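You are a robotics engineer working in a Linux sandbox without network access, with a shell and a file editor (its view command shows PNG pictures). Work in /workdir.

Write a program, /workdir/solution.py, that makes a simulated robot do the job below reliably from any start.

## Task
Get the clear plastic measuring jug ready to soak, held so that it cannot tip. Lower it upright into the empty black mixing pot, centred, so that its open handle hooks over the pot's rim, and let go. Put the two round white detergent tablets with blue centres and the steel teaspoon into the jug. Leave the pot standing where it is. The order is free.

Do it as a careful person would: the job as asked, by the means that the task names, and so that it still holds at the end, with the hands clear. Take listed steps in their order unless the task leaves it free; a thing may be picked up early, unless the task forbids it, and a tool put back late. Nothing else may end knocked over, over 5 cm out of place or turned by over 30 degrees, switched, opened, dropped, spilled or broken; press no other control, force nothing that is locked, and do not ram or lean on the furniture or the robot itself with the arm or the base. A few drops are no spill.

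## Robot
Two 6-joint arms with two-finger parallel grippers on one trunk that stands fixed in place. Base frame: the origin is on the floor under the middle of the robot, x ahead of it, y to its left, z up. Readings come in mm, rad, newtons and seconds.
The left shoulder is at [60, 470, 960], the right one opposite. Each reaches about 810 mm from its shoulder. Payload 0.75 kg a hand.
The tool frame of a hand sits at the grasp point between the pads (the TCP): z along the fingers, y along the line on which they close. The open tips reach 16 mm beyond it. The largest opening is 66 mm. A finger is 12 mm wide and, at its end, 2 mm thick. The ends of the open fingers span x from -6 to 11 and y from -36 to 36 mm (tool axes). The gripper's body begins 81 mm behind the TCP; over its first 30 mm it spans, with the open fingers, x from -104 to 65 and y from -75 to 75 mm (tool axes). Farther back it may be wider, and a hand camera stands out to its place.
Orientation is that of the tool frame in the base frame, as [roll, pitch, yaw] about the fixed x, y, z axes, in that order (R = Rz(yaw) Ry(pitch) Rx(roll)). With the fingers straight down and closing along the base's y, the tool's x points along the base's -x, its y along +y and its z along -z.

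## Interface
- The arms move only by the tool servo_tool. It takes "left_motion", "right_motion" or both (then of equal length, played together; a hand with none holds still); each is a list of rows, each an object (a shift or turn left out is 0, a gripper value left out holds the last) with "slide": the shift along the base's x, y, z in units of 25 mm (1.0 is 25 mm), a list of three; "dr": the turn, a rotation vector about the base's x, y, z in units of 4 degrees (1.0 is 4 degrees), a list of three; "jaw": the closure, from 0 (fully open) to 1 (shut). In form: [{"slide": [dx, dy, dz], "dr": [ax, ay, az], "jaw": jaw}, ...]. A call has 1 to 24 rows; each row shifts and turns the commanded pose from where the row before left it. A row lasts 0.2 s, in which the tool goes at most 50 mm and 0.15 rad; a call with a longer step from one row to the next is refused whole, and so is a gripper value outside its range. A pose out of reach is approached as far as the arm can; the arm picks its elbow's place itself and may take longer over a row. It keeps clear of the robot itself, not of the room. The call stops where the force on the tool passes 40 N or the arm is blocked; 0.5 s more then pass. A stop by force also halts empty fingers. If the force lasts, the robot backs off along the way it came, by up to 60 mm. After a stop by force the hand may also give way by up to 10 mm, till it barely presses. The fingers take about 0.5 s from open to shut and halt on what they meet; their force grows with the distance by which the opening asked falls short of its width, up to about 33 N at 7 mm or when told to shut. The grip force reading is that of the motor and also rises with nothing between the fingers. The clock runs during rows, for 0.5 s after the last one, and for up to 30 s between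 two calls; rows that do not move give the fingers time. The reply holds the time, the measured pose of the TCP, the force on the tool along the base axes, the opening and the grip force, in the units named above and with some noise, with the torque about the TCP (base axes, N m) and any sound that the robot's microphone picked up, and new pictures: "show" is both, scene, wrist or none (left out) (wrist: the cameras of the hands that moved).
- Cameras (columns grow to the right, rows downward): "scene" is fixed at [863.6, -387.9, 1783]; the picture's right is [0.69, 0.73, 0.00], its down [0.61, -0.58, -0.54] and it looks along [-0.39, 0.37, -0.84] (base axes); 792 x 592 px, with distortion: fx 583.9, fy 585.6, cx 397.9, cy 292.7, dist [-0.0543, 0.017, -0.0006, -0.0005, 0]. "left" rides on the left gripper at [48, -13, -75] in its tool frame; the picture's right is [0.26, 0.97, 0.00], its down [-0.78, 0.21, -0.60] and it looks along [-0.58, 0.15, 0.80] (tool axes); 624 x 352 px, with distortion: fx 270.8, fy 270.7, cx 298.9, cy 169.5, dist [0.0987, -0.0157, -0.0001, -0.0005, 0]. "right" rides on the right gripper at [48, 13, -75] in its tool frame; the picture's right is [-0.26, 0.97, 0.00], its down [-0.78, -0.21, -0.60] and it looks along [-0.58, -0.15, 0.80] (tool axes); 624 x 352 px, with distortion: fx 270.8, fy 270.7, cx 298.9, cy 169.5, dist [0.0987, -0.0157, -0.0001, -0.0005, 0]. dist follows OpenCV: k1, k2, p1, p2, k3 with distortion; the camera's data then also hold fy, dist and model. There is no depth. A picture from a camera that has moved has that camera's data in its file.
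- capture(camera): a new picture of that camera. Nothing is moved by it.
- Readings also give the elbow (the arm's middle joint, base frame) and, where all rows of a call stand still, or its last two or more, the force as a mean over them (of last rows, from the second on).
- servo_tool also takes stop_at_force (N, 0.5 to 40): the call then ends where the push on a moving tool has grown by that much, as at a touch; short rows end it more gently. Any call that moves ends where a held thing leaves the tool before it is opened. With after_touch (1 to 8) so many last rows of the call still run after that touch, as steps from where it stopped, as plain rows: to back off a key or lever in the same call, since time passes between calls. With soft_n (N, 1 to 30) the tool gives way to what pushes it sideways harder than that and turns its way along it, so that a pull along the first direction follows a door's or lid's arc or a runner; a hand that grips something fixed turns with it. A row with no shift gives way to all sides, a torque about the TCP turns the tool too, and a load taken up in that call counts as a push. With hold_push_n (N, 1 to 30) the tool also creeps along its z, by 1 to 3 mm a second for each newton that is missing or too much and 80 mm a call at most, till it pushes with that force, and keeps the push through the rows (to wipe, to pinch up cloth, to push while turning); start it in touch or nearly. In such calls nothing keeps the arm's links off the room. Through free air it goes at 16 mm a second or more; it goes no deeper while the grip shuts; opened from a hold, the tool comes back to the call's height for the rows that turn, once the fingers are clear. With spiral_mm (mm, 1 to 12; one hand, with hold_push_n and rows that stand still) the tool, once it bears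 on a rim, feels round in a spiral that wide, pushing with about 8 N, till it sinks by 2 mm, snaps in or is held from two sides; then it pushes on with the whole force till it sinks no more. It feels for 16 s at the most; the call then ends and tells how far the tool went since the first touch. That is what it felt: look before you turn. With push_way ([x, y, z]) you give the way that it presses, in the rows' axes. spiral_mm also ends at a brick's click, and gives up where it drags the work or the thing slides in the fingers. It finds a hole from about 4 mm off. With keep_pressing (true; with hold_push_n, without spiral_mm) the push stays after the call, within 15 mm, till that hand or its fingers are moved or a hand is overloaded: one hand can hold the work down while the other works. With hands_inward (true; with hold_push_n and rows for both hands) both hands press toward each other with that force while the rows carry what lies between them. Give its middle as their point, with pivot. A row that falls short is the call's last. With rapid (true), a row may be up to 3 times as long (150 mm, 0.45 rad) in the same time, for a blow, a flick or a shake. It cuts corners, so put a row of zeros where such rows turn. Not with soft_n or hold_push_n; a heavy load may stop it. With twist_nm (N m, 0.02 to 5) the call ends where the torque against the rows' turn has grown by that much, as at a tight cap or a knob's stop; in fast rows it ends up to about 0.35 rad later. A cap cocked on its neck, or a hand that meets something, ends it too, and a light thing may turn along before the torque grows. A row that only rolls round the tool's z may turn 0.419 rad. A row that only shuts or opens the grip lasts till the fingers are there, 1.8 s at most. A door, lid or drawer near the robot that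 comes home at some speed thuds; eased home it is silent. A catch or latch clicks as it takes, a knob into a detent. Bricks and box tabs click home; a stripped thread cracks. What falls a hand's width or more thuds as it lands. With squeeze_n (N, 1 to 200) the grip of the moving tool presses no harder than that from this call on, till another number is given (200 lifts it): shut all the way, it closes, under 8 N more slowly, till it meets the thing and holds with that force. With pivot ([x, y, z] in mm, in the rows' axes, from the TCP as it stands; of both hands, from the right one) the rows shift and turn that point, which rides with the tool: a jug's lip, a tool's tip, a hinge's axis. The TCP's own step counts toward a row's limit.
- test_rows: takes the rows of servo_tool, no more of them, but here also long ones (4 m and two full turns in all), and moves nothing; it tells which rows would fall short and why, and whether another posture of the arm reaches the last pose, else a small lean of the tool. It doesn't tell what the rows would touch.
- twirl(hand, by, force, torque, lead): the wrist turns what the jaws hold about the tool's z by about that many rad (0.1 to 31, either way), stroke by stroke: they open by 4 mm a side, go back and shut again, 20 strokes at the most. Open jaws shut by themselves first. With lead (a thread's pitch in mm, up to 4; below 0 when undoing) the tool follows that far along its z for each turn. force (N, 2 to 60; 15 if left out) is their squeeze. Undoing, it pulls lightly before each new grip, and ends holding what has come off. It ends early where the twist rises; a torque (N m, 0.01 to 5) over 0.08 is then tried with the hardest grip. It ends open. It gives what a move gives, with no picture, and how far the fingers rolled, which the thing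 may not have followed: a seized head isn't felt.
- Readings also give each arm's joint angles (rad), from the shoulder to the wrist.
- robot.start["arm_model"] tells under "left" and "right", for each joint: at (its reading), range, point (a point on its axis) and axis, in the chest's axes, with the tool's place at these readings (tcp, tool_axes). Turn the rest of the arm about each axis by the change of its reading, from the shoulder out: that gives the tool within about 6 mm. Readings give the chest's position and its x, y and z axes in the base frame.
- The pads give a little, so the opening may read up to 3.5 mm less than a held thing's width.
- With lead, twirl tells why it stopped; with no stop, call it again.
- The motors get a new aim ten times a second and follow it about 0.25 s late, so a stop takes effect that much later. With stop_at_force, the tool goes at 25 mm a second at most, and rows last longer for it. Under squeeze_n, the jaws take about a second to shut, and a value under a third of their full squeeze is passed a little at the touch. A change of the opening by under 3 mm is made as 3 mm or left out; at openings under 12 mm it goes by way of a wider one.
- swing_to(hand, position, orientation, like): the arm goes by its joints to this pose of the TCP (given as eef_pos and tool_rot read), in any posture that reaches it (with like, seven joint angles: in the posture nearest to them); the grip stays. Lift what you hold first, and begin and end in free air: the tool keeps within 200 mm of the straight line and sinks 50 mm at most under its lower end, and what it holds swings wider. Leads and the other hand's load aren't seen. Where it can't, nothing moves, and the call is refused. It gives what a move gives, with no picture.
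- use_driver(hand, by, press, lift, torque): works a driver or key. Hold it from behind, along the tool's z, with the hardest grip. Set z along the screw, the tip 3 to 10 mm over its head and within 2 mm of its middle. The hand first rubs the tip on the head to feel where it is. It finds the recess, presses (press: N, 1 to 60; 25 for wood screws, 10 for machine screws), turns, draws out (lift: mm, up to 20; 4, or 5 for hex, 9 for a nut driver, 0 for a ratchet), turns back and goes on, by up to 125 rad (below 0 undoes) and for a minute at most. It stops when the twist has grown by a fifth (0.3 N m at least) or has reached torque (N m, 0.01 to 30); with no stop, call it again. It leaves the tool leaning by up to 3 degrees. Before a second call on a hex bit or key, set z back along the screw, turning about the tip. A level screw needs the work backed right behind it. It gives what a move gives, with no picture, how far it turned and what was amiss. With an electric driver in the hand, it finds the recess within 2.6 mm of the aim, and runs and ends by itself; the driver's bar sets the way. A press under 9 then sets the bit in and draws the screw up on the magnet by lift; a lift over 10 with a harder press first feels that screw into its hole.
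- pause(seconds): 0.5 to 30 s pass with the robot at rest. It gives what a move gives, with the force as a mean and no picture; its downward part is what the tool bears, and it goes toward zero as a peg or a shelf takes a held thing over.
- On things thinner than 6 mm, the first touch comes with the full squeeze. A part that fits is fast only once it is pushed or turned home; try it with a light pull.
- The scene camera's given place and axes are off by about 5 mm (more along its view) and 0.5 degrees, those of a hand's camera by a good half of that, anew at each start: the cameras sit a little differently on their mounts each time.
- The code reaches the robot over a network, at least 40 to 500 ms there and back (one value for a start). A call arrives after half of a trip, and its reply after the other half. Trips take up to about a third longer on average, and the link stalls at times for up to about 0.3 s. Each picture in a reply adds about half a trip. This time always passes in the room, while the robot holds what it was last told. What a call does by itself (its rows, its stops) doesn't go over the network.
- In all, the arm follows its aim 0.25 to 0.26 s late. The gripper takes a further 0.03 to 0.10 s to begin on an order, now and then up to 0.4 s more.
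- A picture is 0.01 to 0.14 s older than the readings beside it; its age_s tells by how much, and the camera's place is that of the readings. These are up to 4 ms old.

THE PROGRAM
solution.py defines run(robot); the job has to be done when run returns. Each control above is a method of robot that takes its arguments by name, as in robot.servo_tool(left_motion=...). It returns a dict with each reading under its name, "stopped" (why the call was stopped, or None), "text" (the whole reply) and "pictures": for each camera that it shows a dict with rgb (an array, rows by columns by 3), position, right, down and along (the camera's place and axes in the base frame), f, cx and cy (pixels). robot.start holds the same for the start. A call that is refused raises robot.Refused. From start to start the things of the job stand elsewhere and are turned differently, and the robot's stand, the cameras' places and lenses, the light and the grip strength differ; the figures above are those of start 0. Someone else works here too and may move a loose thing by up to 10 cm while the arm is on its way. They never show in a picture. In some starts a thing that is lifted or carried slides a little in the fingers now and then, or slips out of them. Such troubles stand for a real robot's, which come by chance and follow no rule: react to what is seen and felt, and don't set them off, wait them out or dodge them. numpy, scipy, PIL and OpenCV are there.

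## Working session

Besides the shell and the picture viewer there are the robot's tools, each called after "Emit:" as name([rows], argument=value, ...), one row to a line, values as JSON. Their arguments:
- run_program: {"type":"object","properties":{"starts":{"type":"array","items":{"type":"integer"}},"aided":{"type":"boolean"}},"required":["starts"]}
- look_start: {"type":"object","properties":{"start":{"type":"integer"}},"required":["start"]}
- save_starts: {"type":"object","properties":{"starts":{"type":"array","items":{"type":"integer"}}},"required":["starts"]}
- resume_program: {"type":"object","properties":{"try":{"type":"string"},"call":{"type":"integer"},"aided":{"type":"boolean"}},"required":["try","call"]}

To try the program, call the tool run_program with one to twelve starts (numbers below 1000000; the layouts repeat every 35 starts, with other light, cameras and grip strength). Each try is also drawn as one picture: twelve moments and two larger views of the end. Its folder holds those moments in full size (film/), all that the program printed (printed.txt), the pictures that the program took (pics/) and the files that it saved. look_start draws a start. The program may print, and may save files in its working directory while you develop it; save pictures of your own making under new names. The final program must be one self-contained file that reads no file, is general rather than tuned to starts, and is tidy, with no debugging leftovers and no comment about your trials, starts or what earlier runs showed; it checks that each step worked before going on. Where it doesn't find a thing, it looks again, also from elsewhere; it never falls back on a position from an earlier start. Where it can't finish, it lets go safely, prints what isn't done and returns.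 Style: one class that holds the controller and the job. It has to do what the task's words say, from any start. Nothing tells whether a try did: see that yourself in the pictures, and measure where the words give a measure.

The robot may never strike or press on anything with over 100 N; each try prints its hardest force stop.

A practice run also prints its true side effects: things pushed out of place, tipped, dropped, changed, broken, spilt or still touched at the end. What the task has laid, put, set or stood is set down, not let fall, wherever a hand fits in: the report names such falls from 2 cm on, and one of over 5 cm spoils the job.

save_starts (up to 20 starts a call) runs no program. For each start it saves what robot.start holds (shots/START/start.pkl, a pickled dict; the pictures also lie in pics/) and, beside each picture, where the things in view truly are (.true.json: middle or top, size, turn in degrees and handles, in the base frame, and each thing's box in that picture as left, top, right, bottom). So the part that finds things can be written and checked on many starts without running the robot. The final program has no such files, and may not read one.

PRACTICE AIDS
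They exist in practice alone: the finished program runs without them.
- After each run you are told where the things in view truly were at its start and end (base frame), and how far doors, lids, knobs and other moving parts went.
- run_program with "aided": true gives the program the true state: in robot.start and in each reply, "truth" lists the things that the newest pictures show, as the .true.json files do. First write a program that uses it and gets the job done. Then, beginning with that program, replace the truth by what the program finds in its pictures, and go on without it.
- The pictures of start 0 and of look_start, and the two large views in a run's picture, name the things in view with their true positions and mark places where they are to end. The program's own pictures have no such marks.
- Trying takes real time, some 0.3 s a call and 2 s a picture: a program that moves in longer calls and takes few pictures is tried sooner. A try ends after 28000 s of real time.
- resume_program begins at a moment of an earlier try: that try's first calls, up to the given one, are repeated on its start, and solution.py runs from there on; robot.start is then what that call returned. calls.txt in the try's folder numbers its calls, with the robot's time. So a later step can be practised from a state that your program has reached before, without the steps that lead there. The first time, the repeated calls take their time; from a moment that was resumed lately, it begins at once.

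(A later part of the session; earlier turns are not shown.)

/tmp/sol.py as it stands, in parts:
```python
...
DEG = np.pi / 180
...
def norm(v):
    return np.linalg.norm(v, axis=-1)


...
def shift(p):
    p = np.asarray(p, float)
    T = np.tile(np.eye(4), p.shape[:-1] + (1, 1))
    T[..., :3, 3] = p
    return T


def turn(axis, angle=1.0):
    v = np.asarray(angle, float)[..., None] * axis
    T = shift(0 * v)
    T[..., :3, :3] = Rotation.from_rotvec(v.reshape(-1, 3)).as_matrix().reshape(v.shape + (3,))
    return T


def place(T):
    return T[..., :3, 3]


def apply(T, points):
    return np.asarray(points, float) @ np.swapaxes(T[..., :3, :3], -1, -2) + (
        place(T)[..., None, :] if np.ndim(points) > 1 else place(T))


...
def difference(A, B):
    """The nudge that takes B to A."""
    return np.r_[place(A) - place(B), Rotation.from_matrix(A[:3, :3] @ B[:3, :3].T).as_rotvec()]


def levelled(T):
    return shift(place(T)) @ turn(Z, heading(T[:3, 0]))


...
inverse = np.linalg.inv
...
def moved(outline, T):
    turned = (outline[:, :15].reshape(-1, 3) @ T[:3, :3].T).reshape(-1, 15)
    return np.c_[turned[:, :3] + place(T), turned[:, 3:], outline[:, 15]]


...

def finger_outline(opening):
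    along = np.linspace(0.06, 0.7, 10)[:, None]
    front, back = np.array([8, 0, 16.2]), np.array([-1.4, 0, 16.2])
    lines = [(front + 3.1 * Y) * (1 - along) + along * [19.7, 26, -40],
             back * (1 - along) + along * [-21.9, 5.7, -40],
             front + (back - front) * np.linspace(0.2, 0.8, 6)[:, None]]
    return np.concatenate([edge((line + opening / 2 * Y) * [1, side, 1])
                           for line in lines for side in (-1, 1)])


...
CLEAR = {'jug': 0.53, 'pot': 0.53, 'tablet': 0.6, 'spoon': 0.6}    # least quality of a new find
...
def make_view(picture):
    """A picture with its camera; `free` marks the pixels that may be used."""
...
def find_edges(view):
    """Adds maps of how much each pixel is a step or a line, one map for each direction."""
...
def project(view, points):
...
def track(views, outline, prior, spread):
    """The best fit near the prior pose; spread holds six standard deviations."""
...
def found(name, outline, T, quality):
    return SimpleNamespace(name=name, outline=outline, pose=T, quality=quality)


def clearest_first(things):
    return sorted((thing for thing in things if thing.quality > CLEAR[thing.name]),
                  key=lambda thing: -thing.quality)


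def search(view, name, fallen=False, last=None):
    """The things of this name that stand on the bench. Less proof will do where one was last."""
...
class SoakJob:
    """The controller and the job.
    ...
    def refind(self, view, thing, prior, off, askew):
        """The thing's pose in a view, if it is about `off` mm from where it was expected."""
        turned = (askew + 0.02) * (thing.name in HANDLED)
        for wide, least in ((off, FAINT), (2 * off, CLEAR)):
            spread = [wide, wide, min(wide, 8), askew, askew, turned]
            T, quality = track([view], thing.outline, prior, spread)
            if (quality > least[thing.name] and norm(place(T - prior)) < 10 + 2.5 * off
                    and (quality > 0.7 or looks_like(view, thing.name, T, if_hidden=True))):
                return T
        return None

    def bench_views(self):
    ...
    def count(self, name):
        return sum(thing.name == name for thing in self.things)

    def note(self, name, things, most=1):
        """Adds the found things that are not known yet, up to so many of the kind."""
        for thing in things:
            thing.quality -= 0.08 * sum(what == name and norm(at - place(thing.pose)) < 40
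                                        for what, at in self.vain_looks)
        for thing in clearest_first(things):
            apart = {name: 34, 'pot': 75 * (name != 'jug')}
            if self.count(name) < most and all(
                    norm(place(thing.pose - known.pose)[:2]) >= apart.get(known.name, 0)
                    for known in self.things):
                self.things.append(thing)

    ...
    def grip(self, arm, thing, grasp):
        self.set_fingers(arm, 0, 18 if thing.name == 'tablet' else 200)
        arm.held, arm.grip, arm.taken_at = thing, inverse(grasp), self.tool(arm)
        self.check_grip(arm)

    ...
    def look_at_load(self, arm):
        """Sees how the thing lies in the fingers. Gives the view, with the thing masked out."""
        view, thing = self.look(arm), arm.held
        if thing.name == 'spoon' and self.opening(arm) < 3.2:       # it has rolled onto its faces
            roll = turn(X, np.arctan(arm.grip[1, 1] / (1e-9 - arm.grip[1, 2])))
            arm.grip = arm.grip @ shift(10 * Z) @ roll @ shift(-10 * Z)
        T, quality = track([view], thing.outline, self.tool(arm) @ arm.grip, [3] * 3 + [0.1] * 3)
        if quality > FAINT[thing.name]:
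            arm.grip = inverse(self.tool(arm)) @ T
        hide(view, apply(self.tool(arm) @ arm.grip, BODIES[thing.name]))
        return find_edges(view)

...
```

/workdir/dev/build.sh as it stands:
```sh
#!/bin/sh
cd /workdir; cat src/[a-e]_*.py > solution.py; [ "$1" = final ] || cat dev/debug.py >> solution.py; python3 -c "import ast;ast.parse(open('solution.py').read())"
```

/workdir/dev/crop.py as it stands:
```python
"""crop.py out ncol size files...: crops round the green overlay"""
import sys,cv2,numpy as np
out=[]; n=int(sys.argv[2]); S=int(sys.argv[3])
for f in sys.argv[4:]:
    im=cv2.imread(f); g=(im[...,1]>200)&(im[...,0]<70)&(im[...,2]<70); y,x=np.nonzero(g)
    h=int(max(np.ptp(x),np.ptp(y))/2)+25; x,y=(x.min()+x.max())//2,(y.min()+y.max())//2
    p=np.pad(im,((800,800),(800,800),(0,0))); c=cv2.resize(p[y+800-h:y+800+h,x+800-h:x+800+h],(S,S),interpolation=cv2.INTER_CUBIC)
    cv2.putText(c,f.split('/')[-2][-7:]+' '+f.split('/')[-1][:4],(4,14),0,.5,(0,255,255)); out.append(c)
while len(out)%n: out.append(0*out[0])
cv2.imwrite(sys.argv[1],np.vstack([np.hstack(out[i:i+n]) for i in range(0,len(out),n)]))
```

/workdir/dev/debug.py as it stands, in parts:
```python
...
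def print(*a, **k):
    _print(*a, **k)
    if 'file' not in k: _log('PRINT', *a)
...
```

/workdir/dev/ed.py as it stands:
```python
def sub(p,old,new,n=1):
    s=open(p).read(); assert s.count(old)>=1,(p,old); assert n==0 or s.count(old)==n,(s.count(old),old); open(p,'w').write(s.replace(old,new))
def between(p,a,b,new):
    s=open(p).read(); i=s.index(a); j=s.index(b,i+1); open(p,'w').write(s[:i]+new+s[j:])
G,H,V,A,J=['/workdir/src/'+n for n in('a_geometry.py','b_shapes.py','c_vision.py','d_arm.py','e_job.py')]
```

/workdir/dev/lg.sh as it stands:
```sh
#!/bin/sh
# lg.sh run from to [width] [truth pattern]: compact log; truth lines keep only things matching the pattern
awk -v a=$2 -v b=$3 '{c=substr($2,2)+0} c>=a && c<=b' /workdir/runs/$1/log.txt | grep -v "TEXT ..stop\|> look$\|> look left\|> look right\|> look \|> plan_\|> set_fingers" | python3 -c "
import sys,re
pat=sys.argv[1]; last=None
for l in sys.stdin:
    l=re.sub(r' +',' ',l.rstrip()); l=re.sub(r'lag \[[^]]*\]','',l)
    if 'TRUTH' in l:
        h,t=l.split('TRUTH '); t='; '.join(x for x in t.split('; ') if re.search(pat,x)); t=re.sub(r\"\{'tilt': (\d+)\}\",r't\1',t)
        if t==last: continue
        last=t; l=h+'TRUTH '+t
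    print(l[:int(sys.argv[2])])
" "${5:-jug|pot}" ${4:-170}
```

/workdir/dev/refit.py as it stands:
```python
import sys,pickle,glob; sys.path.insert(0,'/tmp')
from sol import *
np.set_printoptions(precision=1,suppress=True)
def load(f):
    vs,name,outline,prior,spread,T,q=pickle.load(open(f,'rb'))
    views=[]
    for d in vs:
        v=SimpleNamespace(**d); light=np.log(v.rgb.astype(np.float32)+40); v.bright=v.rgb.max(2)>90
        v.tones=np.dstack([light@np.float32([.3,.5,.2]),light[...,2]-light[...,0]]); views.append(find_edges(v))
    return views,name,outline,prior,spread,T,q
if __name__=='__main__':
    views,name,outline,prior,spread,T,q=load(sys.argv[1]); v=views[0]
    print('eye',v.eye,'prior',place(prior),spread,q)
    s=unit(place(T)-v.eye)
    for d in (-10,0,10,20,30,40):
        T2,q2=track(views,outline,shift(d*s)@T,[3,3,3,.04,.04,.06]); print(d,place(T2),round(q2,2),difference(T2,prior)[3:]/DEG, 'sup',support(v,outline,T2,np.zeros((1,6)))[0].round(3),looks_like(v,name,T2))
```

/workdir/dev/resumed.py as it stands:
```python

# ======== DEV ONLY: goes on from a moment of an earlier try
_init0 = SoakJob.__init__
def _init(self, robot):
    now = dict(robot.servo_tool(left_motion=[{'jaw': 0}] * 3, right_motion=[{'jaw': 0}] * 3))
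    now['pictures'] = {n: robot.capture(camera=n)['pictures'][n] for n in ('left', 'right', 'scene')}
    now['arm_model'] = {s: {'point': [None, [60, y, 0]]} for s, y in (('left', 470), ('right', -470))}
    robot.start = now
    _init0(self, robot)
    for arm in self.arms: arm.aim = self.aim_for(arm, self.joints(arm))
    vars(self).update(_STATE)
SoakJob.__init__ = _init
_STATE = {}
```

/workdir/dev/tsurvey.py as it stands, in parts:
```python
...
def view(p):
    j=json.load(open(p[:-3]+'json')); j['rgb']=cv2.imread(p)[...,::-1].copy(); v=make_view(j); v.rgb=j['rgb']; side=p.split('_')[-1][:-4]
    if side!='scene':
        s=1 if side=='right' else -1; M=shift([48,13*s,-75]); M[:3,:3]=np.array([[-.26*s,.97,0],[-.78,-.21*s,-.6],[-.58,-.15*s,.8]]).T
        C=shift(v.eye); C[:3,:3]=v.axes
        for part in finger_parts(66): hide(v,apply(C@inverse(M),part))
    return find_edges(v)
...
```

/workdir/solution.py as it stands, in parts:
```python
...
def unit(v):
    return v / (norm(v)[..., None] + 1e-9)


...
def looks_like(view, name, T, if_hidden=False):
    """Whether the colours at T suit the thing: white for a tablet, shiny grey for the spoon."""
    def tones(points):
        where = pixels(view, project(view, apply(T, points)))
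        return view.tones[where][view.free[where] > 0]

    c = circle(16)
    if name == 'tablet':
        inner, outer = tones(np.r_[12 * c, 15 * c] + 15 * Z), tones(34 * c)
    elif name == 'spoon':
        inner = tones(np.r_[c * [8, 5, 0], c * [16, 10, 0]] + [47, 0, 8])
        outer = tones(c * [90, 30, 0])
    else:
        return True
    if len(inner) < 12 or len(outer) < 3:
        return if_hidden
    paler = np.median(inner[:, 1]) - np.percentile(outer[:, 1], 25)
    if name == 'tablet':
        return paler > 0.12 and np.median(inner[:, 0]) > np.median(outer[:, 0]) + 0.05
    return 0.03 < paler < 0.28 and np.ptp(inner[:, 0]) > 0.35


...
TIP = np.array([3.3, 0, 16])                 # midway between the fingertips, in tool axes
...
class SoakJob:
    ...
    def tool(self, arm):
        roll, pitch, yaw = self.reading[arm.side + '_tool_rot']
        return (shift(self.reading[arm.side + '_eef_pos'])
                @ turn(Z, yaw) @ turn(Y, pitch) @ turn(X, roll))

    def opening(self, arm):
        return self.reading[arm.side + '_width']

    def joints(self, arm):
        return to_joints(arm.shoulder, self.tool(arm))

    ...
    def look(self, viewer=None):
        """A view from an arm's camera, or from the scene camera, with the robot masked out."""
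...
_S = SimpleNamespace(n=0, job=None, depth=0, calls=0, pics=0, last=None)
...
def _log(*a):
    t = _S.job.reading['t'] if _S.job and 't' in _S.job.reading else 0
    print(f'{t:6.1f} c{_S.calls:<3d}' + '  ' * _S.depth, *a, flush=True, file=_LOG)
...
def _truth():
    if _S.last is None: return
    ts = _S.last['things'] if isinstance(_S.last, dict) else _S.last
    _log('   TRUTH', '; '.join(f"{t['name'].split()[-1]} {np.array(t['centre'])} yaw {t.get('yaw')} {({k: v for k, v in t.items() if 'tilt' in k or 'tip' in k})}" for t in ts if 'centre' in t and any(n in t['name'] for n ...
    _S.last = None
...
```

View /tmp/a.png

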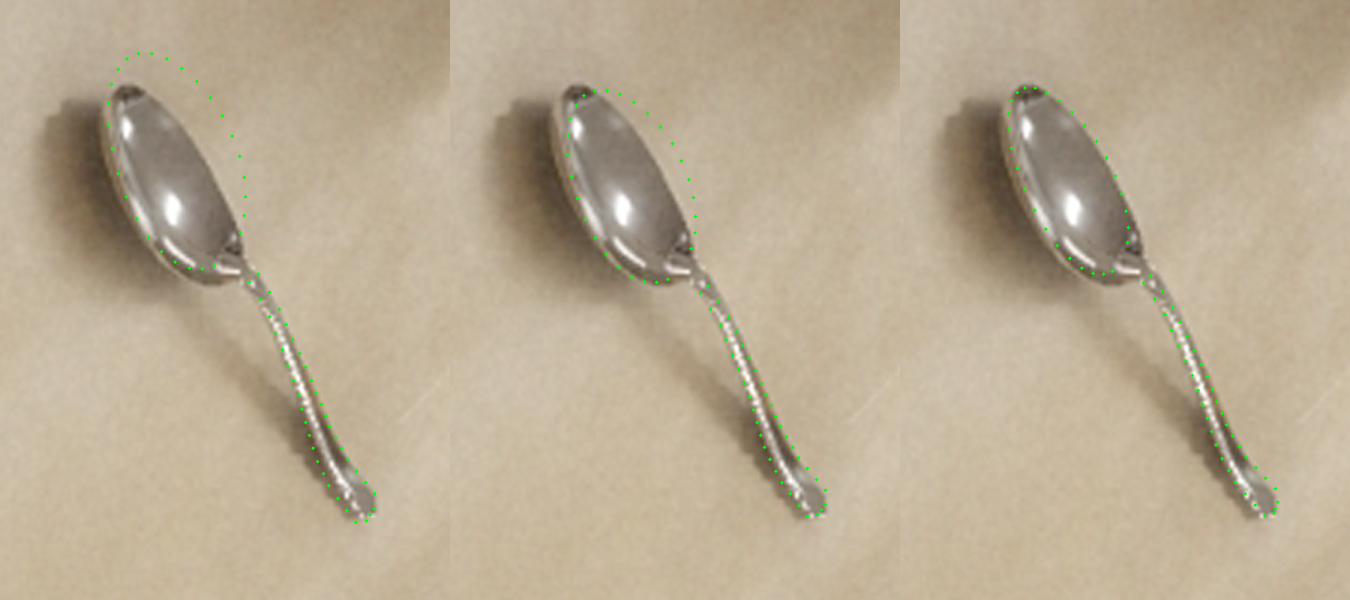

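```bash
cd /workdir && cat > dev/spoonroll.py <<'EOF'
import sys,glob,os; sys.path.insert(0,'dev')
from refit import *
def rolltrack(v,outline,prior,spread):
    F=levelled(prior); I=inverse(F)
    w=SimpleNamespace(**{**vars(v),'eye':apply(I,v.eye),'axes':I[:3,:3]@v.axes})
    s=list(spread); s[3]=0.2
    T,q=track([w],outline,I@prior,s); return F@T,q,difference(T,np.eye(4))[3:]/DEG
for run in sorted(sum((glob.glob(f'runs/{b}_*') for b in sys.argv[1:]),[])):
    seen=set(); out=[]
    for f in sorted(glob.glob(run+'/t*_spoon.pkl')):
        no=os.path.basename(f)[1:4]
        if no in seen: continue
        seen.add(no)
        views,name,outline,prior,spread,T,q=load(f)
        if spread[3]>0.09 or q<0.3: continue
        T2,q2,r=rolltrack(views[0],outline,prior,spread)
        out.append(f'{no}:{q:.2f}>{q2:.2f} r{r[0]:+.0f} d{norm(place(T2-T)):.0f}')
    print(run[5:],' | '.join(out),flush=True)
EOF
(python3 dev/spoonroll.py 044 029 > /tmp/r1.txt &  python3 dev/spoonroll.py 032 028 > /tmp/r2.txt; wait); cat /tmp/r1.txt /tmp/r2.txt | cut -c1-190
```

```text
029_start129 136:0.35>0.35 r-9 d13 | 145:0.73>0.74 r-2 d0 | 147:0.71>0.71 r+2 d1 | 151:0.70>0.71 r-5 d1
029_start130 114:0.75>0.75 r-1 d0 | 116:0.71>0.72 r-5 d1 | 120:0.71>0.71 r-2 d0 | 141:0.72>0.74 r-9 d1 | 143:0.65>0.76 r-17 d1 | 145:0.62>0.72 r-13 d9 | 147:0.65>0.74 r-19 d9 | 180:0.71>0.72
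029_start131 108:0.74>0.74 r+0 d1 | 110:0.72>0.73 r+1 d0 | 112:0.71>0.71 r-0 d0
029_start132 110:0.75>0.76 r-4 d1 | 112:0.70>0.72 r-2 d0 | 115:0.71>0.71 r-0 d0
029_start133 102:0.76>0.76 r-0 d0 | 104:0.78>0.78 r+4 d1 | 106:0.66>0.71 r+7 d7
029_start134 113:0.73>0.72 r-3 d1 | 115:0.75>0.76 r-4 d3 | 117:0.75>0.76 r-4 d2
029_start135 131:0.76>0.76 r-3 d0 | 133:0.71>0.72 r-2 d0 | 138:0.75>0.75 r-1 d0
029_start136 109:0.70>0.70 r-2 d0 | 111:0.76>0.76 r-2 d0 | 113:0.75>0.75 r+0 d0 | 148:0.48>0.48 r+2 d0 | 157:0.51>0.50 r+3 d10 | 167:0.46>0.49 r+3 d9 | 177:0.46>0.46 r+1 d4 | 187:0.46>0.47 r
029_start138 122:0.72>0.74 r+14 d2 | 124:0.75>0.75 r-2 d1 | 126:0.74>0.74 r-3 d1
029_start139 099:0.74>0.74 r-0 d0 | 101:0.72>0.72 r+3 d0 | 104:0.74>0.74 r-3 d0
029_start140 112:0.70>0.71 r-12 d5 | 114:0.72>0.73 r-2 d0 | 116:0.67>0.69 r-2 d0
029_start141 136:0.75>0.75 r+3 d0 | 138:0.76>0.76 r+4 d1 | 141:0.74>0.74 r+3 d0
044_start300 127:0.74>0.75 r-6 d1 | 129:0.65>0.68 r-20 d1 | 131:0.60>0.63 r-4 d1
044_start301 104:0.71>0.72 r+4 d1 | 112:0.55>0.70 r+21 d6 | 114:0.49>0.64 r+20 d6
044_start302 116:0.72>0.72 r+0 d0 | 118:0.74>0.74 r+0 d0 | 121:0.74>0.74 r-1 d0 | 181:0.40>0.40 r-3 d0
044_start303 116:0.76>0.76 r-7 d1 | 118:0.79>0.79 r-3 d0 | 121:0.73>0.73 r-0 d0 | 151:0.39>0.40 r-5 d1
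044_start304 111:0.74>0.71 r+12 d3 | 113:0.79>0.79 r+0 d0 | 115:0.74>0.74 r-1 d0
044_start305 109:0.73>0.73 r-2 d0 | 111:0.71>0.71 r+0 d0 | 117:0.70>0.70 r-1 d0
044_start306 146:0.75>0.76 r+1 d1 | 148:0.77>0.76 r+2 d0 | 150:0.78>0.78 r+3 d0 | 219:0.40>0.37 r+11 d6
044_start307 139:0.77>0.77 r-5 d1 | 141:0.71>0.71 r-1 d0 | 143:0.65>0.67 r-4 d0
044_start308 114:0.72>0.72 r+4 d1 | 117:0.34>0.38 r-2 d7 | 126:0.75>0.75 r-2 d1 | 128:0.70>0.70 r-1 d0 | 131:0.72>0.72 r-2 d0
044_start309 110:0.72>0.72 r-2 d1 | 112:0.73>0.74 r-5 d3 | 115:0.73>0.74 r-4 d2
044_start310 108:0.72>0.73 r-3 d1 | 110:0.72>0.72 r-1 d0 | 112:0.73>0.73 r-1 d0
044_start311 108:0.75>0.75 r-2 d0 | 110:0.74>0.74 r-1 d0 | 112:0.73>0.73 r-0 d0
028_start110 
028_start121 140:0.74>0.75 r+8 d1 | 142:0.76>0.76 r+5 d1 | 144:0.76>0.76 r+1 d0 | 172:0.66>0.73 r+18 d2 | 174:0.73>0.77 r+17 d3 | 176:0.73>0.73 r+5 d1
028_start122 109:0.72>0.72 r-5 d0 | 111:0.74>0.74 r-5 d1 | 113:0.71>0.73 r-5 d1
028_start123 108:0.69>0.69 r-4 d1 | 110:0.72>0.72 r+2 d0 | 112:0.73>0.73 r+1 d0
028_start124 113:0.77>0.77 r-0 d0 | 115:0.71>0.71 r-0 d0 | 117:0.71>0.72 r-0 d0
028_start125 108:0.73>0.74 r-4 d1 | 110:0.64>0.65 r-3 d2 | 113:0.58>0.61 r-4 d2
028_start126 112:0.73>0.74 r+5 d1 | 114:0.74>0.74 r+4 d1 | 122:0.74>0.74 r+2 d0
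028_start127 141:0.77>0.77 r+0 d0 | 143:0.72>0.72 r+0 d0 | 146:0.74>0.74 r-1 d0
028_start128 111:0.73>0.74 r-7 d1 | 113:0.77>0.77 r-2 d0 | 116:0.75>0.75 r-3 d3 | 138:0.72>0.72 r-2 d0 | 140:0.75>0.75 r-0 d0 | 143:0.75>0.75 r+1 d0 | 175:0.47>0.47 r+1 d0 | 195:0.47>0.47 r+
028_start137 103:0.63>0.64 r-7 d2 | 112:0.72>0.73 r+12 d2 | 114:0.68>0.72 r+11 d7 | 117:0.60>0.68 r+13 d2 | 137:0.71>0.76 r+14 d2 | 139:0.74>0.76 r+8 d1 | 141:0.72>0.76 r+11 d3
028_start145 
028_start151 092:0.77>0.77 r-3 d0 | 094:0.77>0.77 r+0 d1 | 096:0.77>0.77 r-4 d1
032_start142 107:0.74>0.75 r+6 d1 | 109:0.80>0.80 r+3 d0 | 112:0.77>0.78 r+3 d1
032_start143 
032_start144 107:0.76>0.76 r-4 d1 | 109:0.62>0.63 r+3 d0 | 111:0.60>0.60 r+5 d1
032_start147 131:0.67>0.67 r-0 d0 | 133:0.67>0.67 r-4 d1 | 136:0.58>0.60 r-4 d0
032_start148 110:0.77>0.77 r-3 d1 | 112:0.73>0.75 r-4 d1 | 117:0.73>0.73 r-0 d0
032_start149 107:0.73>0.73 r-2 d0 | 117:0.69>0.69 r-2 d0 | 119:0.66>0.67 r-10 d9 | 121:0.60>0.61 r-8 d2
032_start180 104:0.73>0.72 r-4 d1 | 106:0.72>0.74 r-5 d5 | 108:0.72>0.72 r-4 d2
032_start186 110:0.75>0.75 r-2 d0 | 112:0.78>0.78 r+1 d0 | 114:0.75>0.75 r-3 d0
032_start187 117:0.74>0.74 r+1 d0 | 119:0.72>0.72 r+1 d0 | 121:0.73>0.72 r+4 d2
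032_start197 138:0.72>0.72 r-4 d0 | 141:0.68>0.69 r-0 d0 | 144:0.66>0.67 r-2 d0
032_start207 105:0.70>0.72 r-7 d2 | 107:0.65>0.65 r-4 d0 | 109:0.62>0.62 r-1 d0 | 145:0.40>0.42 r-5 d0
032_start215 124:0.73>0.72 r-4 d2 | 126:0.75>0.76 r-5 d5 | 129:0.73>0.74 r-4 d1 | 156:0.69>0.74 r-14 d2 | 158:0.59>0.67 r-15 d5 | 161:0.63>0.68 r-14 d4 | 246:0.74>0.74 r+9 d2 | 248:0.69>0.73
```

```bash
cd /workdir && ls runs/044_start301/pics | grep png | tail -14 | tr '\n' ' '; cat > /tmp/z.py <<'EOF'
import sys,glob,json; sys.path.insert(0,'/tmp')
import sol; from sol import *
from PIL import Image
np.set_printoptions(precision=0,suppress=True)
def view_of(f):
    p=json.load(open(f[:-4]+'.json')); p['rgb']=np.array(Image.open(f).convert('RGB')); return find_edges(make_view(p))
fs=sorted(glob.glob('runs/044_start301/pics/*.png'),key=lambda f:int(f.split('/')[-1].split('_')[0]))[-13:]
sol.CLEAR['spoon']=0.4
for f in fs:
    try: v=view_of(f)
    except Exception as e: print(f,e); continue
    uv=project(v,np.array([792,-178,867.]))
    r=[]
    for hi in (830,900):
        sol.WORKSPACE=((250,hi),(-500,500))
        r.append([(place(t.pose)[:2],round(t.quality,2)) for t in search(v,'spoon')])
    print(f[-14:],uv,r)
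EOF
python3 /tmp/z.py | sed 's/array//g; s/np.float64//g'
```

```text
129_right.png 133_scene.png 136_right.png 139_right.png 142_scene.png 143_scene.png 146_left.png 151_right.png 155_left.png 160_right.png 164_left.png 169_right.png 173_left.png 177_right.png /133_scene.png [593. 460.] [[(([ 777., -179.]), (0.66)), (([ 569., -312.]), (0.5)), (([ 584., -320.]), (0.42))], [(([ 777., -179.]), (0.66)), (([ 584., -320.]), (0.42))]]
/136_right.png [316. 145.] [[(([ 695., -247.]), (0.43))], [(([ 781., -167.]), (0.54)), (([ 868., -328.]), (0.46))]]
/139_right.png [243. 119.] [[(([ 782., -176.]), (0.5)), (([770., -44.]), (0.45)), (([ 793., -186.]), (0.4))], [(([771., -43.]), (0.46))]]
/142_scene.png [593. 460.] [[(([ 777., -179.]), (0.66)), (([ 569., -312.]), (0.5)), (([ 585., -321.]), (0.43))], [(([ 777., -179.]), (0.66)), (([ 585., -321.]), (0.43))]]
/143_scene.png [593. 460.] [[(([ 777., -179.]), (0.66)), (([ 569., -312.]), (0.5)), (([ 584., -320.]), (0.43))], [(([ 777., -179.]), (0.66)), (([ 584., -320.]), (0.43))]]
s/146_left.png [207. 238.] [[(([735., 162.]), (0.54)), (([ 829., -360.]), (0.47)), (([789.,   5.]), (0.42))], [(([768., 192.]), (0.56)), (([735., 162.]), (0.54))]]
/151_right.png [242. 242.] [[(([ 768., -181.]), (0.51))], [(([ 768., -181.]), (0.51))]]
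s/155_left.png [262. 301.] [[], []]
/160_right.png [161. 341.] [[(([605., 455.]), (0.45)), (([ 700., -153.]), (0.4))], [(([605., 455.]), (0.45)), (([ 700., -153.]), (0.4))]]
s/164_left.png [114. 179.] [[(([722.,  81.]), (0.47)), (([783.,  13.]), (0.4))], [(([722.,  81.]), (0.47)), (([813., -22.]), (0.44))]]
/169_right.png [314. 193.] [[], []]
s/173_left.png [ 58. 224.] [[(([617., 493.]), (0.46))], [(([617., 493.]), (0.46))]]
/177_right.png [381. 243.] [[(([ 422., -335.]), (0.5))], [(([ 422., -335.]), (0.5))]]
```

```bash
cd /workdir && cat > /tmp/e.py <<'EOF'
import sys; sys.path.insert(0,'dev')
from ed import *
sub(H, '''def finger_outline(opening):''', '''def about_neck(angle):
    """A roll of the spoon that leaves its neck in place."""
    return shift(10 * Z) @ turn(X, angle) @ shift(-10 * Z)


def finger_outline(opening):''')
sub(J, """            roll = turn(X, np.arctan(arm.grip[1, 1] / (1e-9 - arm.grip[1, 2])))
            arm.grip = arm.grip @ shift(10 * Z) @ roll @ shift(-10 * Z)
""", """            arm.grip = arm.grip @ about_neck(np.arctan(arm.grip[1, 1] / (1e-9 - arm.grip[1, 2])))
""")
sub(J, """            T, quality = track([view], thing.outline, prior, spread)
            if (quality > least""", """            T, quality = track([view], thing.outline, prior, spread)
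            for roll in (-0.3, 0.3) * (thing.name == 'spoon'):       # it may rest askew on its bowl
                rolled = track([view], moved(thing.outline, about_neck(roll)), prior, spread)
                if rolled[1] - 0.04 > quality:
                    T, quality = rolled[0], rolled[1] - 0.04
            if (quality > least""")
sub(J, """        for thing in things:
            thing.quality -= 0.08 * sum(what == name and norm(at - place(thing.pose)) < 40
                                        for what, at in self.vain_looks)
        for thing in clearest_first(things):
            apart = {name: 34, 'pot': 75 * (name != 'jug')}
            if self.count(name) < most and all(
""", """        def doubts(thing):
            return sum(what == name and norm(at - place(thing.pose)) < 40
                       for what, at in self.vain_looks)

        apart = {name: 34, 'pot': 75 * (name != 'jug')}
        for thing in sorted(things, key=lambda thing: 0.08 * doubts(thing) - thing.quality):
            if self.count(name) < most and doubts(thing) < 3 and all(
""")
EOF
python3 /tmp/e.py && sh dev/build.sh final && cp solution.py /tmp/sol.py && cat > /tmp/z.py <<'EOF'
import sys,glob,json,os; sys.path.insert(0,'dev')
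from refit import *
import sol
job=SoakJob.__new__(SoakJob)
for run,nos in (('044_start301',(104,106,112,114)),('029_start130',(136,141,143,145,147)),('028_start137',(103,112,114,117)),('032_start215',(156,158,161)),('044_start302',(116,118,121,181)),('044_start308',(117,)),('029_start136',(148,157,167,177)),('028_start128',(175,195))):
    for no in nos:
        fs=sorted(glob.glob(f'runs/{run}/t{no:03d}_*spoon.pkl'),key=lambda f:int(f.split('_')[-2]))
        if not fs: continue
        views,name,outline,prior,spread,T,q=load(fs[0])
        qs=[track(views,moved(outline,about_neck(a)),prior,spread)[1] for a in (0,-.3,.3)]
        R=job.refind(views[0],found('spoon',outline,prior,1),prior,spread[0],spread[3])
        print(run,no,np.round(qs,2).tolist(),None if R is None else place(R-T))
EOF
python3 /tmp/z.py; grep -n "PRINT\|> size_up" runs/029_start136/log.txt | tail -12 | cut -c1-120;  grep -n "PRINT\|> size_up" runs/044_start302/log.txt | tail -5 | cut -c1-120
```

```text
044_start301 104 [0.71, 0.7, 0.7] [0. 0. 0.]
044_start301 106 [0.11, 0.37, 0.1] None
044_start301 112 [0.55, 0.61, 0.7] [ 5.8 -1.7 -4.3]
044_start301 114 [0.49, 0.54, 0.63] None
029_start130 141 [0.72, 0.74, 0.65] [0. 0. 0.]
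029_start130 143 [0.65, 0.75, 0.63] [-2.   1.8  0.1]
029_start130 145 [0.62, 0.73, 0.62] [2.5 3.  6.8]
029_start130 147 [0.65, 0.73, 0.6] [2.5 3.2 7.6]
028_start137 103 [0.63, 0.37, 0.51] None
028_start137 112 [0.72, 0.68, 0.72] [0. 0. 0.]
028_start137 114 [0.68, 0.65, 0.71] [0. 0. 0.]
028_start137 117 [0.6, 0.54, 0.67] [ 0.6  2.7 -1. ]
032_start215 156 [0.69, 0.74, 0.65] [0.7 0.9 0.6]
032_start215 158 [0.59, 0.67, 0.52] [-3.   3.9  1.6]
032_start215 161 [0.63, 0.67, 0.53] [0. 0. 0.]
044_start302 116 [0.72, 0.71, 0.69] [0. 0. 0.]
044_start302 118 [0.74, 0.6, 0.6] [0. 0. 0.]
044_start302 121 [0.74, 0.55, 0.57] [0. 0. 0.]
044_start302 181 [0.4, 0.39, 0.39] None
044_start308 117 [0.34, 0.38, 0.46] None
029_start136 148 [0.48, 0.47, 0.47] None
029_start136 157 [0.51, 0.58, 0.42] [  2.1 -14.1   3.7]
029_start136 167 [0.46, 0.47, 0.47] None
029_start136 177 [0.46, 0.45, 0.46] None
028_start128 175 [0.47, 0.45, 0.42] None
028_start128 195 [0.47, 0.47, 0.41] None
258: 193.8 c106   > size_up right spoon [-11.7 1.0 18.4 | -173.1 29.8 -176.5]
332: 257.8 c144   > size_up right spoon [11.9 -0.0 13.9 | 180.0 -35.0 180.0]
341: 268.7 c148 PRINT Trouble: the spoon is not where it was
363: 284.9 c154   > size_up right spoon [6.9 -0.0 17.4 | 180.0 40.0 -0.0]
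372: 289.9 c157 PRINT Trouble: the spoon is not where it was
394: 304.6 c163   > size_up right spoon [11.9 -0.0 13.9 | 180.0 -35.0 180.0]
403: 315.6 c167 PRINT Trouble: the spoon is not where it was
425: 331.6 c173   > size_up right spoon [11.9 -0.0 13.9 | 180.0 -35.0 180.0]
434: 342.6 c177 PRINT Trouble: the spoon is not where it was
456: 358.9 c183   > size_up right spoon [11.9 -0.0 13.9 | 180.0 -35.0 180.0]
465: 369.9 c187 PRINT Trouble: the spoon is not where it was
477: 378.3 c190 PRINT Not done: 1 spoon(s) still on the bench
275: 237.5 c113   > size_up right spoon [-8.3 -3.4 18.4 | 153.4 36.9 163.3]
354: 308.6 c156   > size_up right tablet [-1.0 -5.9 19.2 | -180.0 48.0 -100.0]
407: 359.9 c178   > size_up right spoon [6.9 -0.0 17.4 | 180.0 40.0 -0.0]
416: 365.6 c181 PRINT Trouble: the spoon is not where it was
427: 373.1 c184 PRINT Done: the jug stands in the pot, with both tablets and the teaspoon in it.
```

```bash
cd /workdir && cat > /tmp/e.py <<'EOF'
import sys; sys.path.insert(0,'dev')
from ed import *
sub(V, """    if len(inner) < 12 or len(outer) < 3:
        return if_hidden""", """    if len(inner) < 12 or len(outer) < 3 or unit(view.eye - place(T))[2] < 0.35:
        return if_hidden""")
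sub(J, """        apart = {name: 34, 'pot': 75 * (name != 'jug')}
        for thing in sorted(things, key=lambda thing: 0.08 * doubts(thing) - thing.quality):
            if self.count(name) < most and doubts(thing) < 3 and all(
""", """        apart = {name: 34, 'pot': 75 * (name != 'jug')}
        patience = 3 if self.left_to_do.get(name) else 1
        for thing in sorted(things, key=lambda thing: 0.08 * doubts(thing) - thing.quality):
            if self.count(name) < most and doubts(thing) < patience and all(
""")
EOF
python3 /tmp/e.py && python3 dev/crop.py /tmp/a.png 4 320 runs/044_start302/d181.jpg runs/044_start303/d151.jpg runs/044_start306/d219.jpg runs/029_start136/d157.jpg runs/029_start136/d148.jpg runs/028_start128/d175.jpg runs/032_start207/d145.jpg runs/029_start129/d136.jpg; for r in 044_start302 044_start303 044_start306 029_start136 028_start128 032_start207; do grep "   spoon \[" runs/$r/log.txt | tail -1 | cut -c1-80; done; sh dev/build.sh && cat dev/resumed.py >> solution.py && echo "_STATE=dict(lowerings=1,left_to_do={'tablet':0,'spoon':1},midst=np.array([615.,-125,860]))" >> solution.py
```

```text
 300.2 c153   spoon [659.2 -429.4 860.2 | 0.0 0.0 136.0]
 226.8 c145   spoon [621.9 -361.2 859.7 | 0.0 0.0 134.8]
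 402.4 c213   spoon [640.9 -438.8 860.8 | 0.0 0.0 134.6]
 378.3 c190   spoon [595.5 -309.9 860.0 | 0.0 0.0 135.7]
 495.8 c247   spoon [623.7 -385.2 860.1 | 0.0 0.0 137.3]
 278.3 c139   spoon [628.9 -458.7 859.9 | 0.0 0.0 134.3]
```

View /tmp/a.png

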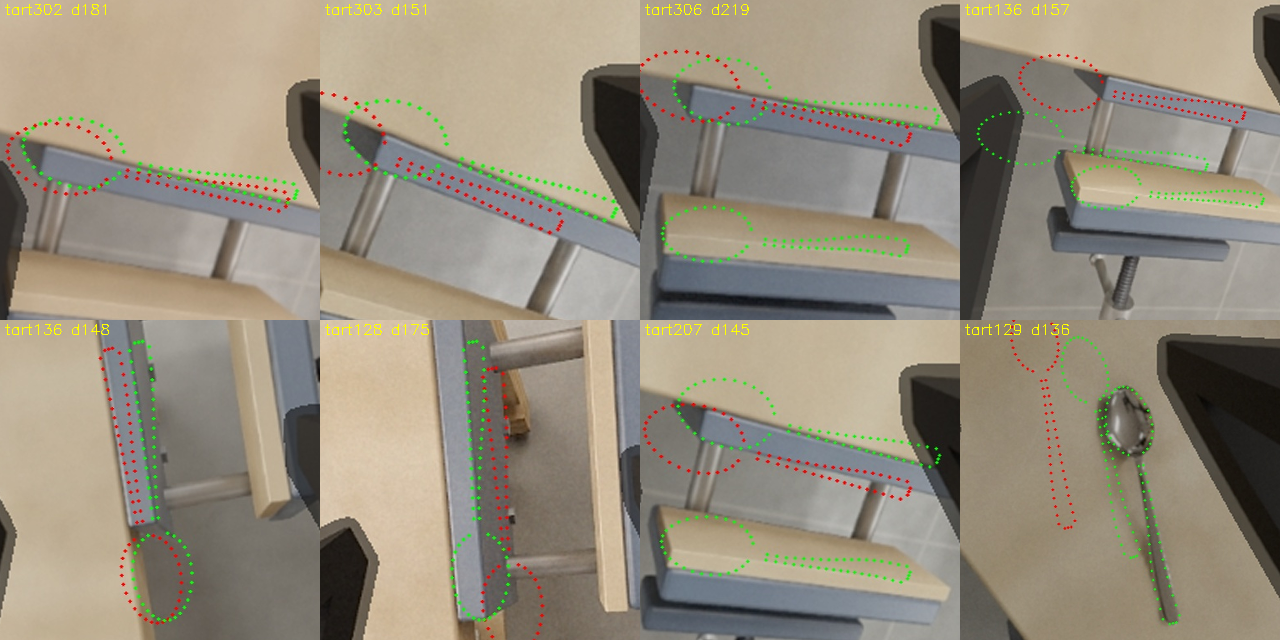

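Emit:
resume_program(try="044_start301", call=108, aided=true)

```text
start 301: the program ran to its end; ended at 366 s after 76 calls; force stops 0; side effects: none; picture: runs/045_start301/film.png
truly, at the start (base frame, mm): measuring jug middle [599.0, 147.0, 932.0], turned 66.0 degrees; mixing pot middle [382.0, 16.0, 927.0], turned -133.0 degrees; detergent tablet middle [643.0, -92.0, 868.0], turned 45.0 degrees; detergent tablet middle [515.0, -93.0, 868.0], turned 149.0 degrees; teaspoon middle [713.0, -193.0, 867.0], turned 142.0 degrees
truly, at the end (base frame, mm): measuring jug middle [395.0, 26.0, 953.0], turned 45.0 degrees; mixing pot middle [381.0, 14.0, 927.0], turned -133.0 degrees; detergent tablet middle [388.0, 41.0, 892.0], turned 153.0 degrees; teaspoon middle [778.0, -193.0, 867.0], turned 105.0 degrees
truly, parts that move: front right carcass screw slides from -1 (shut) to 23 (open) mm: 0 at the start, 0 to 0 on the way, 0 at the end; back right carcass screw slides from -1 (shut) to 23 (open) mm: 0 at the start, 0 to 0 on the way, 0 at the end; front left carcass screw slides from -1 (shut) to 23 (open) mm: 0 at the start, 0 to 0 on the way, 0 at the end; vice jaw slides from -2 (shut) to 55 (open) mm: -2 at the start, -2 to -2 on the way, -2 at the end; vice handle turns from 0 (shut) to 4900 (open) degrees: 0 at the start, 0 to 0 on the way, 0 at the end; sealant gun rod slides from -1 (shut) to 70 (open) mm: -0 at the start, -0 to -0 on the way, -0 at the end; sealant gun trigger slides from 0 (shut) to 20 (open) mm: -0 at the start, -0 to -0 on the way, -0 at the end
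Trouble: the right hand cannot reach the spoon
Trouble: the right hand cannot reach the spoon
Trouble: the right hand cannot reach the spoon
Trouble: the right hand cannot reach the spoon
Not done: 1 spoon(s) still on the bench
```

```bash
cd /workdir && sh dev/lg.sh 045_start301 0 200 170 spoon | grep -v "> glide\|> travel\|> rise\|track o\|track pot\|track tablet\| tablet \[\|seat \| pot \[\| jug \[\|width\|go_and_look" | awk '!(/track spoon/ && last==$2 && n++%3!=2){print} {last=$2}' | head -90
```

```text
 212.5 c4 > survey {}
 212.5 c5 TRUTH teaspoon [ 792. -178. 867.] yaw 142.0 t18
 212.5 c5 spoon [776.7 -179.2 859.9 | 0.0 0.0 143.0]
 212.5 c5 > draw_in spoon
 212.5 c5 > size_up right spoon [54.1 8.4 18.9 | 180.0 54.0 50.0]
 222.9 c7 at [-2.9 1.2 -6.7] [-0.4 0.8 -0.1]  F [-19.7 -7.7 0.8] w 65.8
 222.9 c8 track spoon d008 q=0.55 [783.0 -166.4 855.7 | 0.4 -0.1 143.4] moved [ 6.2 12.7 -4.3] [-0.3 0.4 0.4]
 222.9 c8 > close_in right spoon press [54.1 8.4 18.9 | 180.0 54.0 50.0] 60 34
 227.5 c9 at [-0. -1.7 -2.7] [-0.4 -0.1 0.1]  F [3.1 1.2 5.7] w 65.8
 227.5 c10 track spoon d010 q=0.52 [791.8 -177.0 856.0 | 2.2 3.0 148.8] moved [ 2. -8.9 5.6] [-1.8 -1.7 2. ]
 231.1 c12 at [ 0.4 -0.2 -0.1] [-0. 0.3 0.2]  F [-24.2 -12.2 3. ] w 65.8
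 231.1 c13 track spoon d013 q=0.55 [792.9 -175.5 854.9 | 2.4 2.8 149.8] moved [-0.2 -2.2 -1.1] [-0.3 -0.6 1.8]
 236.7 c15 at [-1.1 0.3 -1.3] [ 0. -0. 0.1]  F [-27.3 -15.3 1.4] w 0.0
 236.7 c15 > feel_down right [742.6 -149.8 872.3 | -174.3 53.4 -157.8] 8 -10 6
 244.9 c24 at [3.2 1.2 3.9] [ 0.2 -0.8 0.2]  F [-16.6 -10. -1.1] w 0.0
 251.6 c26 > survey {}
 256.4 c27 at [ 0.7 1. 20.2] [ 1. -1.5 0.4]  F [12. 0.7 8.3] w 0.0
 256.4 c28 TRUTH teaspoon [ 774. -193. 867.] yaw 112.0 t18
 256.4 c28 spoon [760.2 -195.1 859.5 | 0.0 0.0 112.1]
 256.4 c28 > draw_in spoon
 256.4 c28 > size_up right spoon [48.9 10.8 18.9 | 180.0 54.0 80.0]
 265.5 c30 at [-0. 1.2 -2.2] [-0.6 0.8 -0.1]  F [-20.8 -8.5 -1.5] w 65.7
 265.5 c31 track spoon d031 q=0.63 [769.2 -192.2 851.7 | 0.8 -0.2 116.9] moved [ 9. 2.9 -7.8] [-0.2 0.8 4.8]
 265.5 c31 PRINT Trouble: the right hand cannot reach the spoon
 265.5 c31 > make_safe
 272.9 c33 at [-2.4 -1.6 15.2] [ 1. -1.5 -0.3]  F [11.2 0.5 6.7] w 65.7
 272.9 c33 > survey {}
 272.9 c34 spoon [760.1 -195.2 859.6 | 0.0 0.0 112.2]
 272.9 c34 > draw_in spoon
 272.9 c34 > size_up right spoon [48.9 10.8 18.9 | 180.0 54.0 80.0]
 281.5 c36 at [ 0.2 -1.1 -4.8] [-0.2 0.8 0.2]  F [-21.4 -8.6 -1.7] w 65.7
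 281.5 c37 track spoon d037 q=0.53 [768.1 -186.8 856.1 | 0.5 -0.4 112.6] moved [ 8. 8.5 -3.5] [0.2 0.7 0.4]
 281.5 c37 PRINT Trouble: the right hand cannot reach the spoon
 281.5 c37 > make_safe
 289.1 c39 at [-1.8 -1.7 16.7] [ 0.9 -1.7 -0.2]  F [10.8 1. 8.6] w 65.7
 289.1 c39 > survey {}
 289.1 c40 spoon [760.1 -195.0 859.6 | 0.0 0.0 112.1]
 289.1 c40 > draw_in spoon
 289.1 c40 > size_up right spoon [48.9 10.8 18.9 | 180.0 54.0 80.0]
 298.4 c42 at [ 0.5 0.4 -3.4] [-0.1 0.2 0.1]  F [-15.4 -6.8 0.9] w 65.7
 298.4 c43 track spoon d043 q=0.62 [768.7 -191.3 852.2 | 1.0 -0.1 117.0] moved [ 8.6 3.7 -7.3] [-0.3 0.9 4.9]
 298.4 c43 PRINT Trouble: the right hand cannot reach the spoon
 298.4 c43 > make_safe
 306.0 c45 at [-1.6 -1.2 13.3] [ 0.7 -1.2 -0.1]  F [10.8 -0.1 7.6] w 65.7
 306.0 c45 > survey {}
 306.0 c46 spoon [760.1 -195.3 859.6 | 0.0 0.0 112.1]
 306.0 c46 > draw_in spoon
 306.0 c46 > size_up right spoon [48.9 10.8 18.9 | 180.0 54.0 80.0]
 314.8 c48 at [-0.8 0. -5.4] [-0.1 0.7 0.2]  F [-20.1 -8.3 -1.7] w 65.7
 314.8 c49 track spoon d049 q=0.62 [768.9 -191.4 851.6 | 0.8 -0.2 117.2] moved [ 8.8 3.9 -7.9] [-0.2 0.8 5. ]
 314.8 c49 > close_in right spoon press [47.0 11.0 18.9 | 180.0 54.0 90.0] 60 34
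 320.3 c50 at [ 0.3 -1. -4.8] [-0.1 0.4 0.1]  F [-5.2 -3.4 4.8] w 65.7
 320.3 c51 track spoon d051 q=0.61 [777.4 -187.1 850.8 | 2.2 0.8 116.1] moved [2.9 4.1 2.6] [-0.9 0.3 0.7]
 323.1 c52 at [0.1 0.1 0.5] [-0.1 0. 0.2]  F [-11.9 -5.7 4.3] w 65.7
 323.1 c53 track spoon d053 q=0.61 [777.0 -193.2 851.6 | 1.8 4.1 121.3] moved [ 1.1 -5.5 0.4] [-1.2 -0.6 3.5]
 328.5 c55 at [-1.2 -0.2 -1.2] [-0.1 -0.2 0.1]  F [-29.1 -13.9 1.4] w 0.0
 328.5 c55 > feel_down right [744.6 -149.6 869.3 | -175.2 52.5 -148.3] 8 -10 6
 338.7 c66 at [ 0.6 0.7 -2.5] [ 0.2 -0.6 -0. ]  F [-13.3 -5.6 4.4] w 0.0
 344.5 c68 > survey {}
 349.2 c69 at [ 2.1 -0.4 22.8] [ 1. -1.9 -0. ]  F [11.2 0.6 7.8] w 0.0
 349.2 c70 TRUTH teaspoon [ 778. -193. 867.] yaw 105.0 t13
 349.2 c70 spoon [763.7 -194.0 859.7 | 0.0 0.0 106.6]
 349.2 c70 > draw_in spoon
 349.2 c70 > size_up right spoon [-50.1 10.8 18.9 | 180.0 54.0 80.0]
 358.2 c72 at [-1. 0.5 -6.3] [-0.5 0.8 -0.3]  F [-21.6 -9.4 -1.2] w 65.9
 358.2 c73 track spoon d073 q=0.74 [776.8 -190.0 852.4 | -1.8 0.9 111.8] moved [13.1 4. -7.3] [-0.3 -1.9 5.2]
 358.2 c73 PRINT Trouble: the right hand cannot reach the spoon
 358.2 c73 > make_safe
 365.5 c75 at [-1.7 -1.1 15.6] [ 0.9 -1.6 -0.2]  F [10.3 0.6 7.9] w 65.9
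 365.5 c75 > survey {}
 365.5 c76 spoon [763.7 -194.0 859.7 | 0.0 0.0 106.6]
 365.5 c76 PRINT Not done: 1 spoon(s) still on the bench
 365.5 c76 end; cpu 30.232133842
```

```bash
cd /workdir && cat > dev/peekdrag.py <<'EOF'

def _shot(self, arm):
    p = self.robot.capture(camera=arm.side)['pictures'][arm.side]
    cv2.imwrite(f'p{_S.calls:03d}.jpg', cv2.resize(np.asarray(p['rgb'])[20:250, 150:450, ::-1], None, fx=2, fy=2, interpolation=cv2.INTER_CUBIC)); _log('tip', apply(self.tool(arm), TIP), 'bend', self.joints(arm)[2], 'F', self.reading[arm.side + '_force']); _truth()
_follow1 = SoakJob.follow
def _follow(self, arm, path, *a, **k):
    low = apply(self.tool(arm), TIP)[2] < 885 and self.opening(arm) < 1
    if low and len(path) > 3 and k.get('learn') == 0:
        for i in range(0, len(path), 4):
            _follow1(self, arm, path[i:i + 4], *a, **k); _shot(self, arm)
        return
    _follow1(self, arm, path, *a, **k)
    if low: _shot(self, arm)
SoakJob.follow = _follow
_draw1 = SoakJob.draw_in
def _draw_in(self, thing):
    r = _draw1(self, thing); self.look(); raise SystemExit
SoakJob.draw_in = _draw_in
_run0 = run
def run(robot):
    try: _run0(robot)
    except SystemExit: print('dragged')
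EOF
cat dev/peekdrag.py >> solution.py; grep -l "draw_in" runs/0[2-4]*/log.txt | tr '\n' ' '
```

```text
runs/030_start0/log.txt runs/030_start19/log.txt runs/030_start30/log.txt runs/030_start7/log.txt runs/032_start215/log.txt runs/044_start301/log.txt runs/045_start301/log.txt 
```

Emit:
resume_program(try="044_start301", call=108, aided=true)

```text
start 301: the program ran to its end; ended at 260 s after 49 calls; force stops 0; side effects: none; picture: runs/046_start301/film.png
truly, at the start (base frame, mm): measuring jug middle [599.0, 147.0, 932.0], turned 66.0 degrees; mixing pot middle [382.0, 16.0, 927.0], turned -133.0 degrees; detergent tablet middle [643.0, -92.0, 868.0], turned 45.0 degrees; detergent tablet middle [515.0, -93.0, 868.0], turned 149.0 degrees; teaspoon middle [713.0, -193.0, 867.0], turned 142.0 degrees
truly, at the end (base frame, mm): measuring jug middle [395.0, 26.0, 953.0], turned 45.0 degrees; mixing pot middle [381.0, 14.0, 927.0], turned -133.0 degrees; detergent tablet middle [388.0, 41.0, 892.0], turned 153.0 degrees; teaspoon middle [762.0, -198.0, 867.0], turned 99.0 degrees; back right carcass screw middle [883.0, -36.0, 1023.0], slid to 0.0 (shut -1.0, open 23.0); front right carcass screw middle [756.0, 91.0, 1023.0], slid to 0.0 (shut -1.0, open 23.0); sealant gun rod middle [982.0, -159.0, 887.0], slid to -0.0 (shut -1.0, open 70.0); worktop end piece middle [969.0, -375.0, 914.0], turned 45.0 degrees; narrow carcass middle [940.0, 148.0, 926.0], turned 45.0 degrees; carcass side middle [940.0, 148.0, 1001.0], turned 45.0 degrees; sealant gun trigger middle [1110.0, -138.0, 887.0], slid to -0.0 (shut 0.0, open 20.0); sealant gun middle [1191.0, -78.0, 887.0], turned 37.0 degrees
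truly, parts that move: back right carcass screw slides from -1 (shut) to 23 (open) mm: 0 at the start, 0 to 0 on the way, 0 at the end; front right carcass screw slides from -1 (shut) to 23 (open) mm: 0 at the start, 0 to 0 on the way, 0 at the end; vice jaw slides from -2 (shut) to 55 (open) mm: -2 at the start, -2 to -2 on the way, -2 at the end; sealant gun rod slides from -1 (shut) to 70 (open) mm: -0 at the start, -0 to -0 on the way, -0 at the end; vice handle turns from 0 (shut) to 4900 (open) degrees: 0 at the start, 0 to 0 on the way, 0 at the end; sealant gun trigger slides from 0 (shut) to 20 (open) mm: -0 at the start, -0 to -0 on the way, -0 at the end
dragged
```

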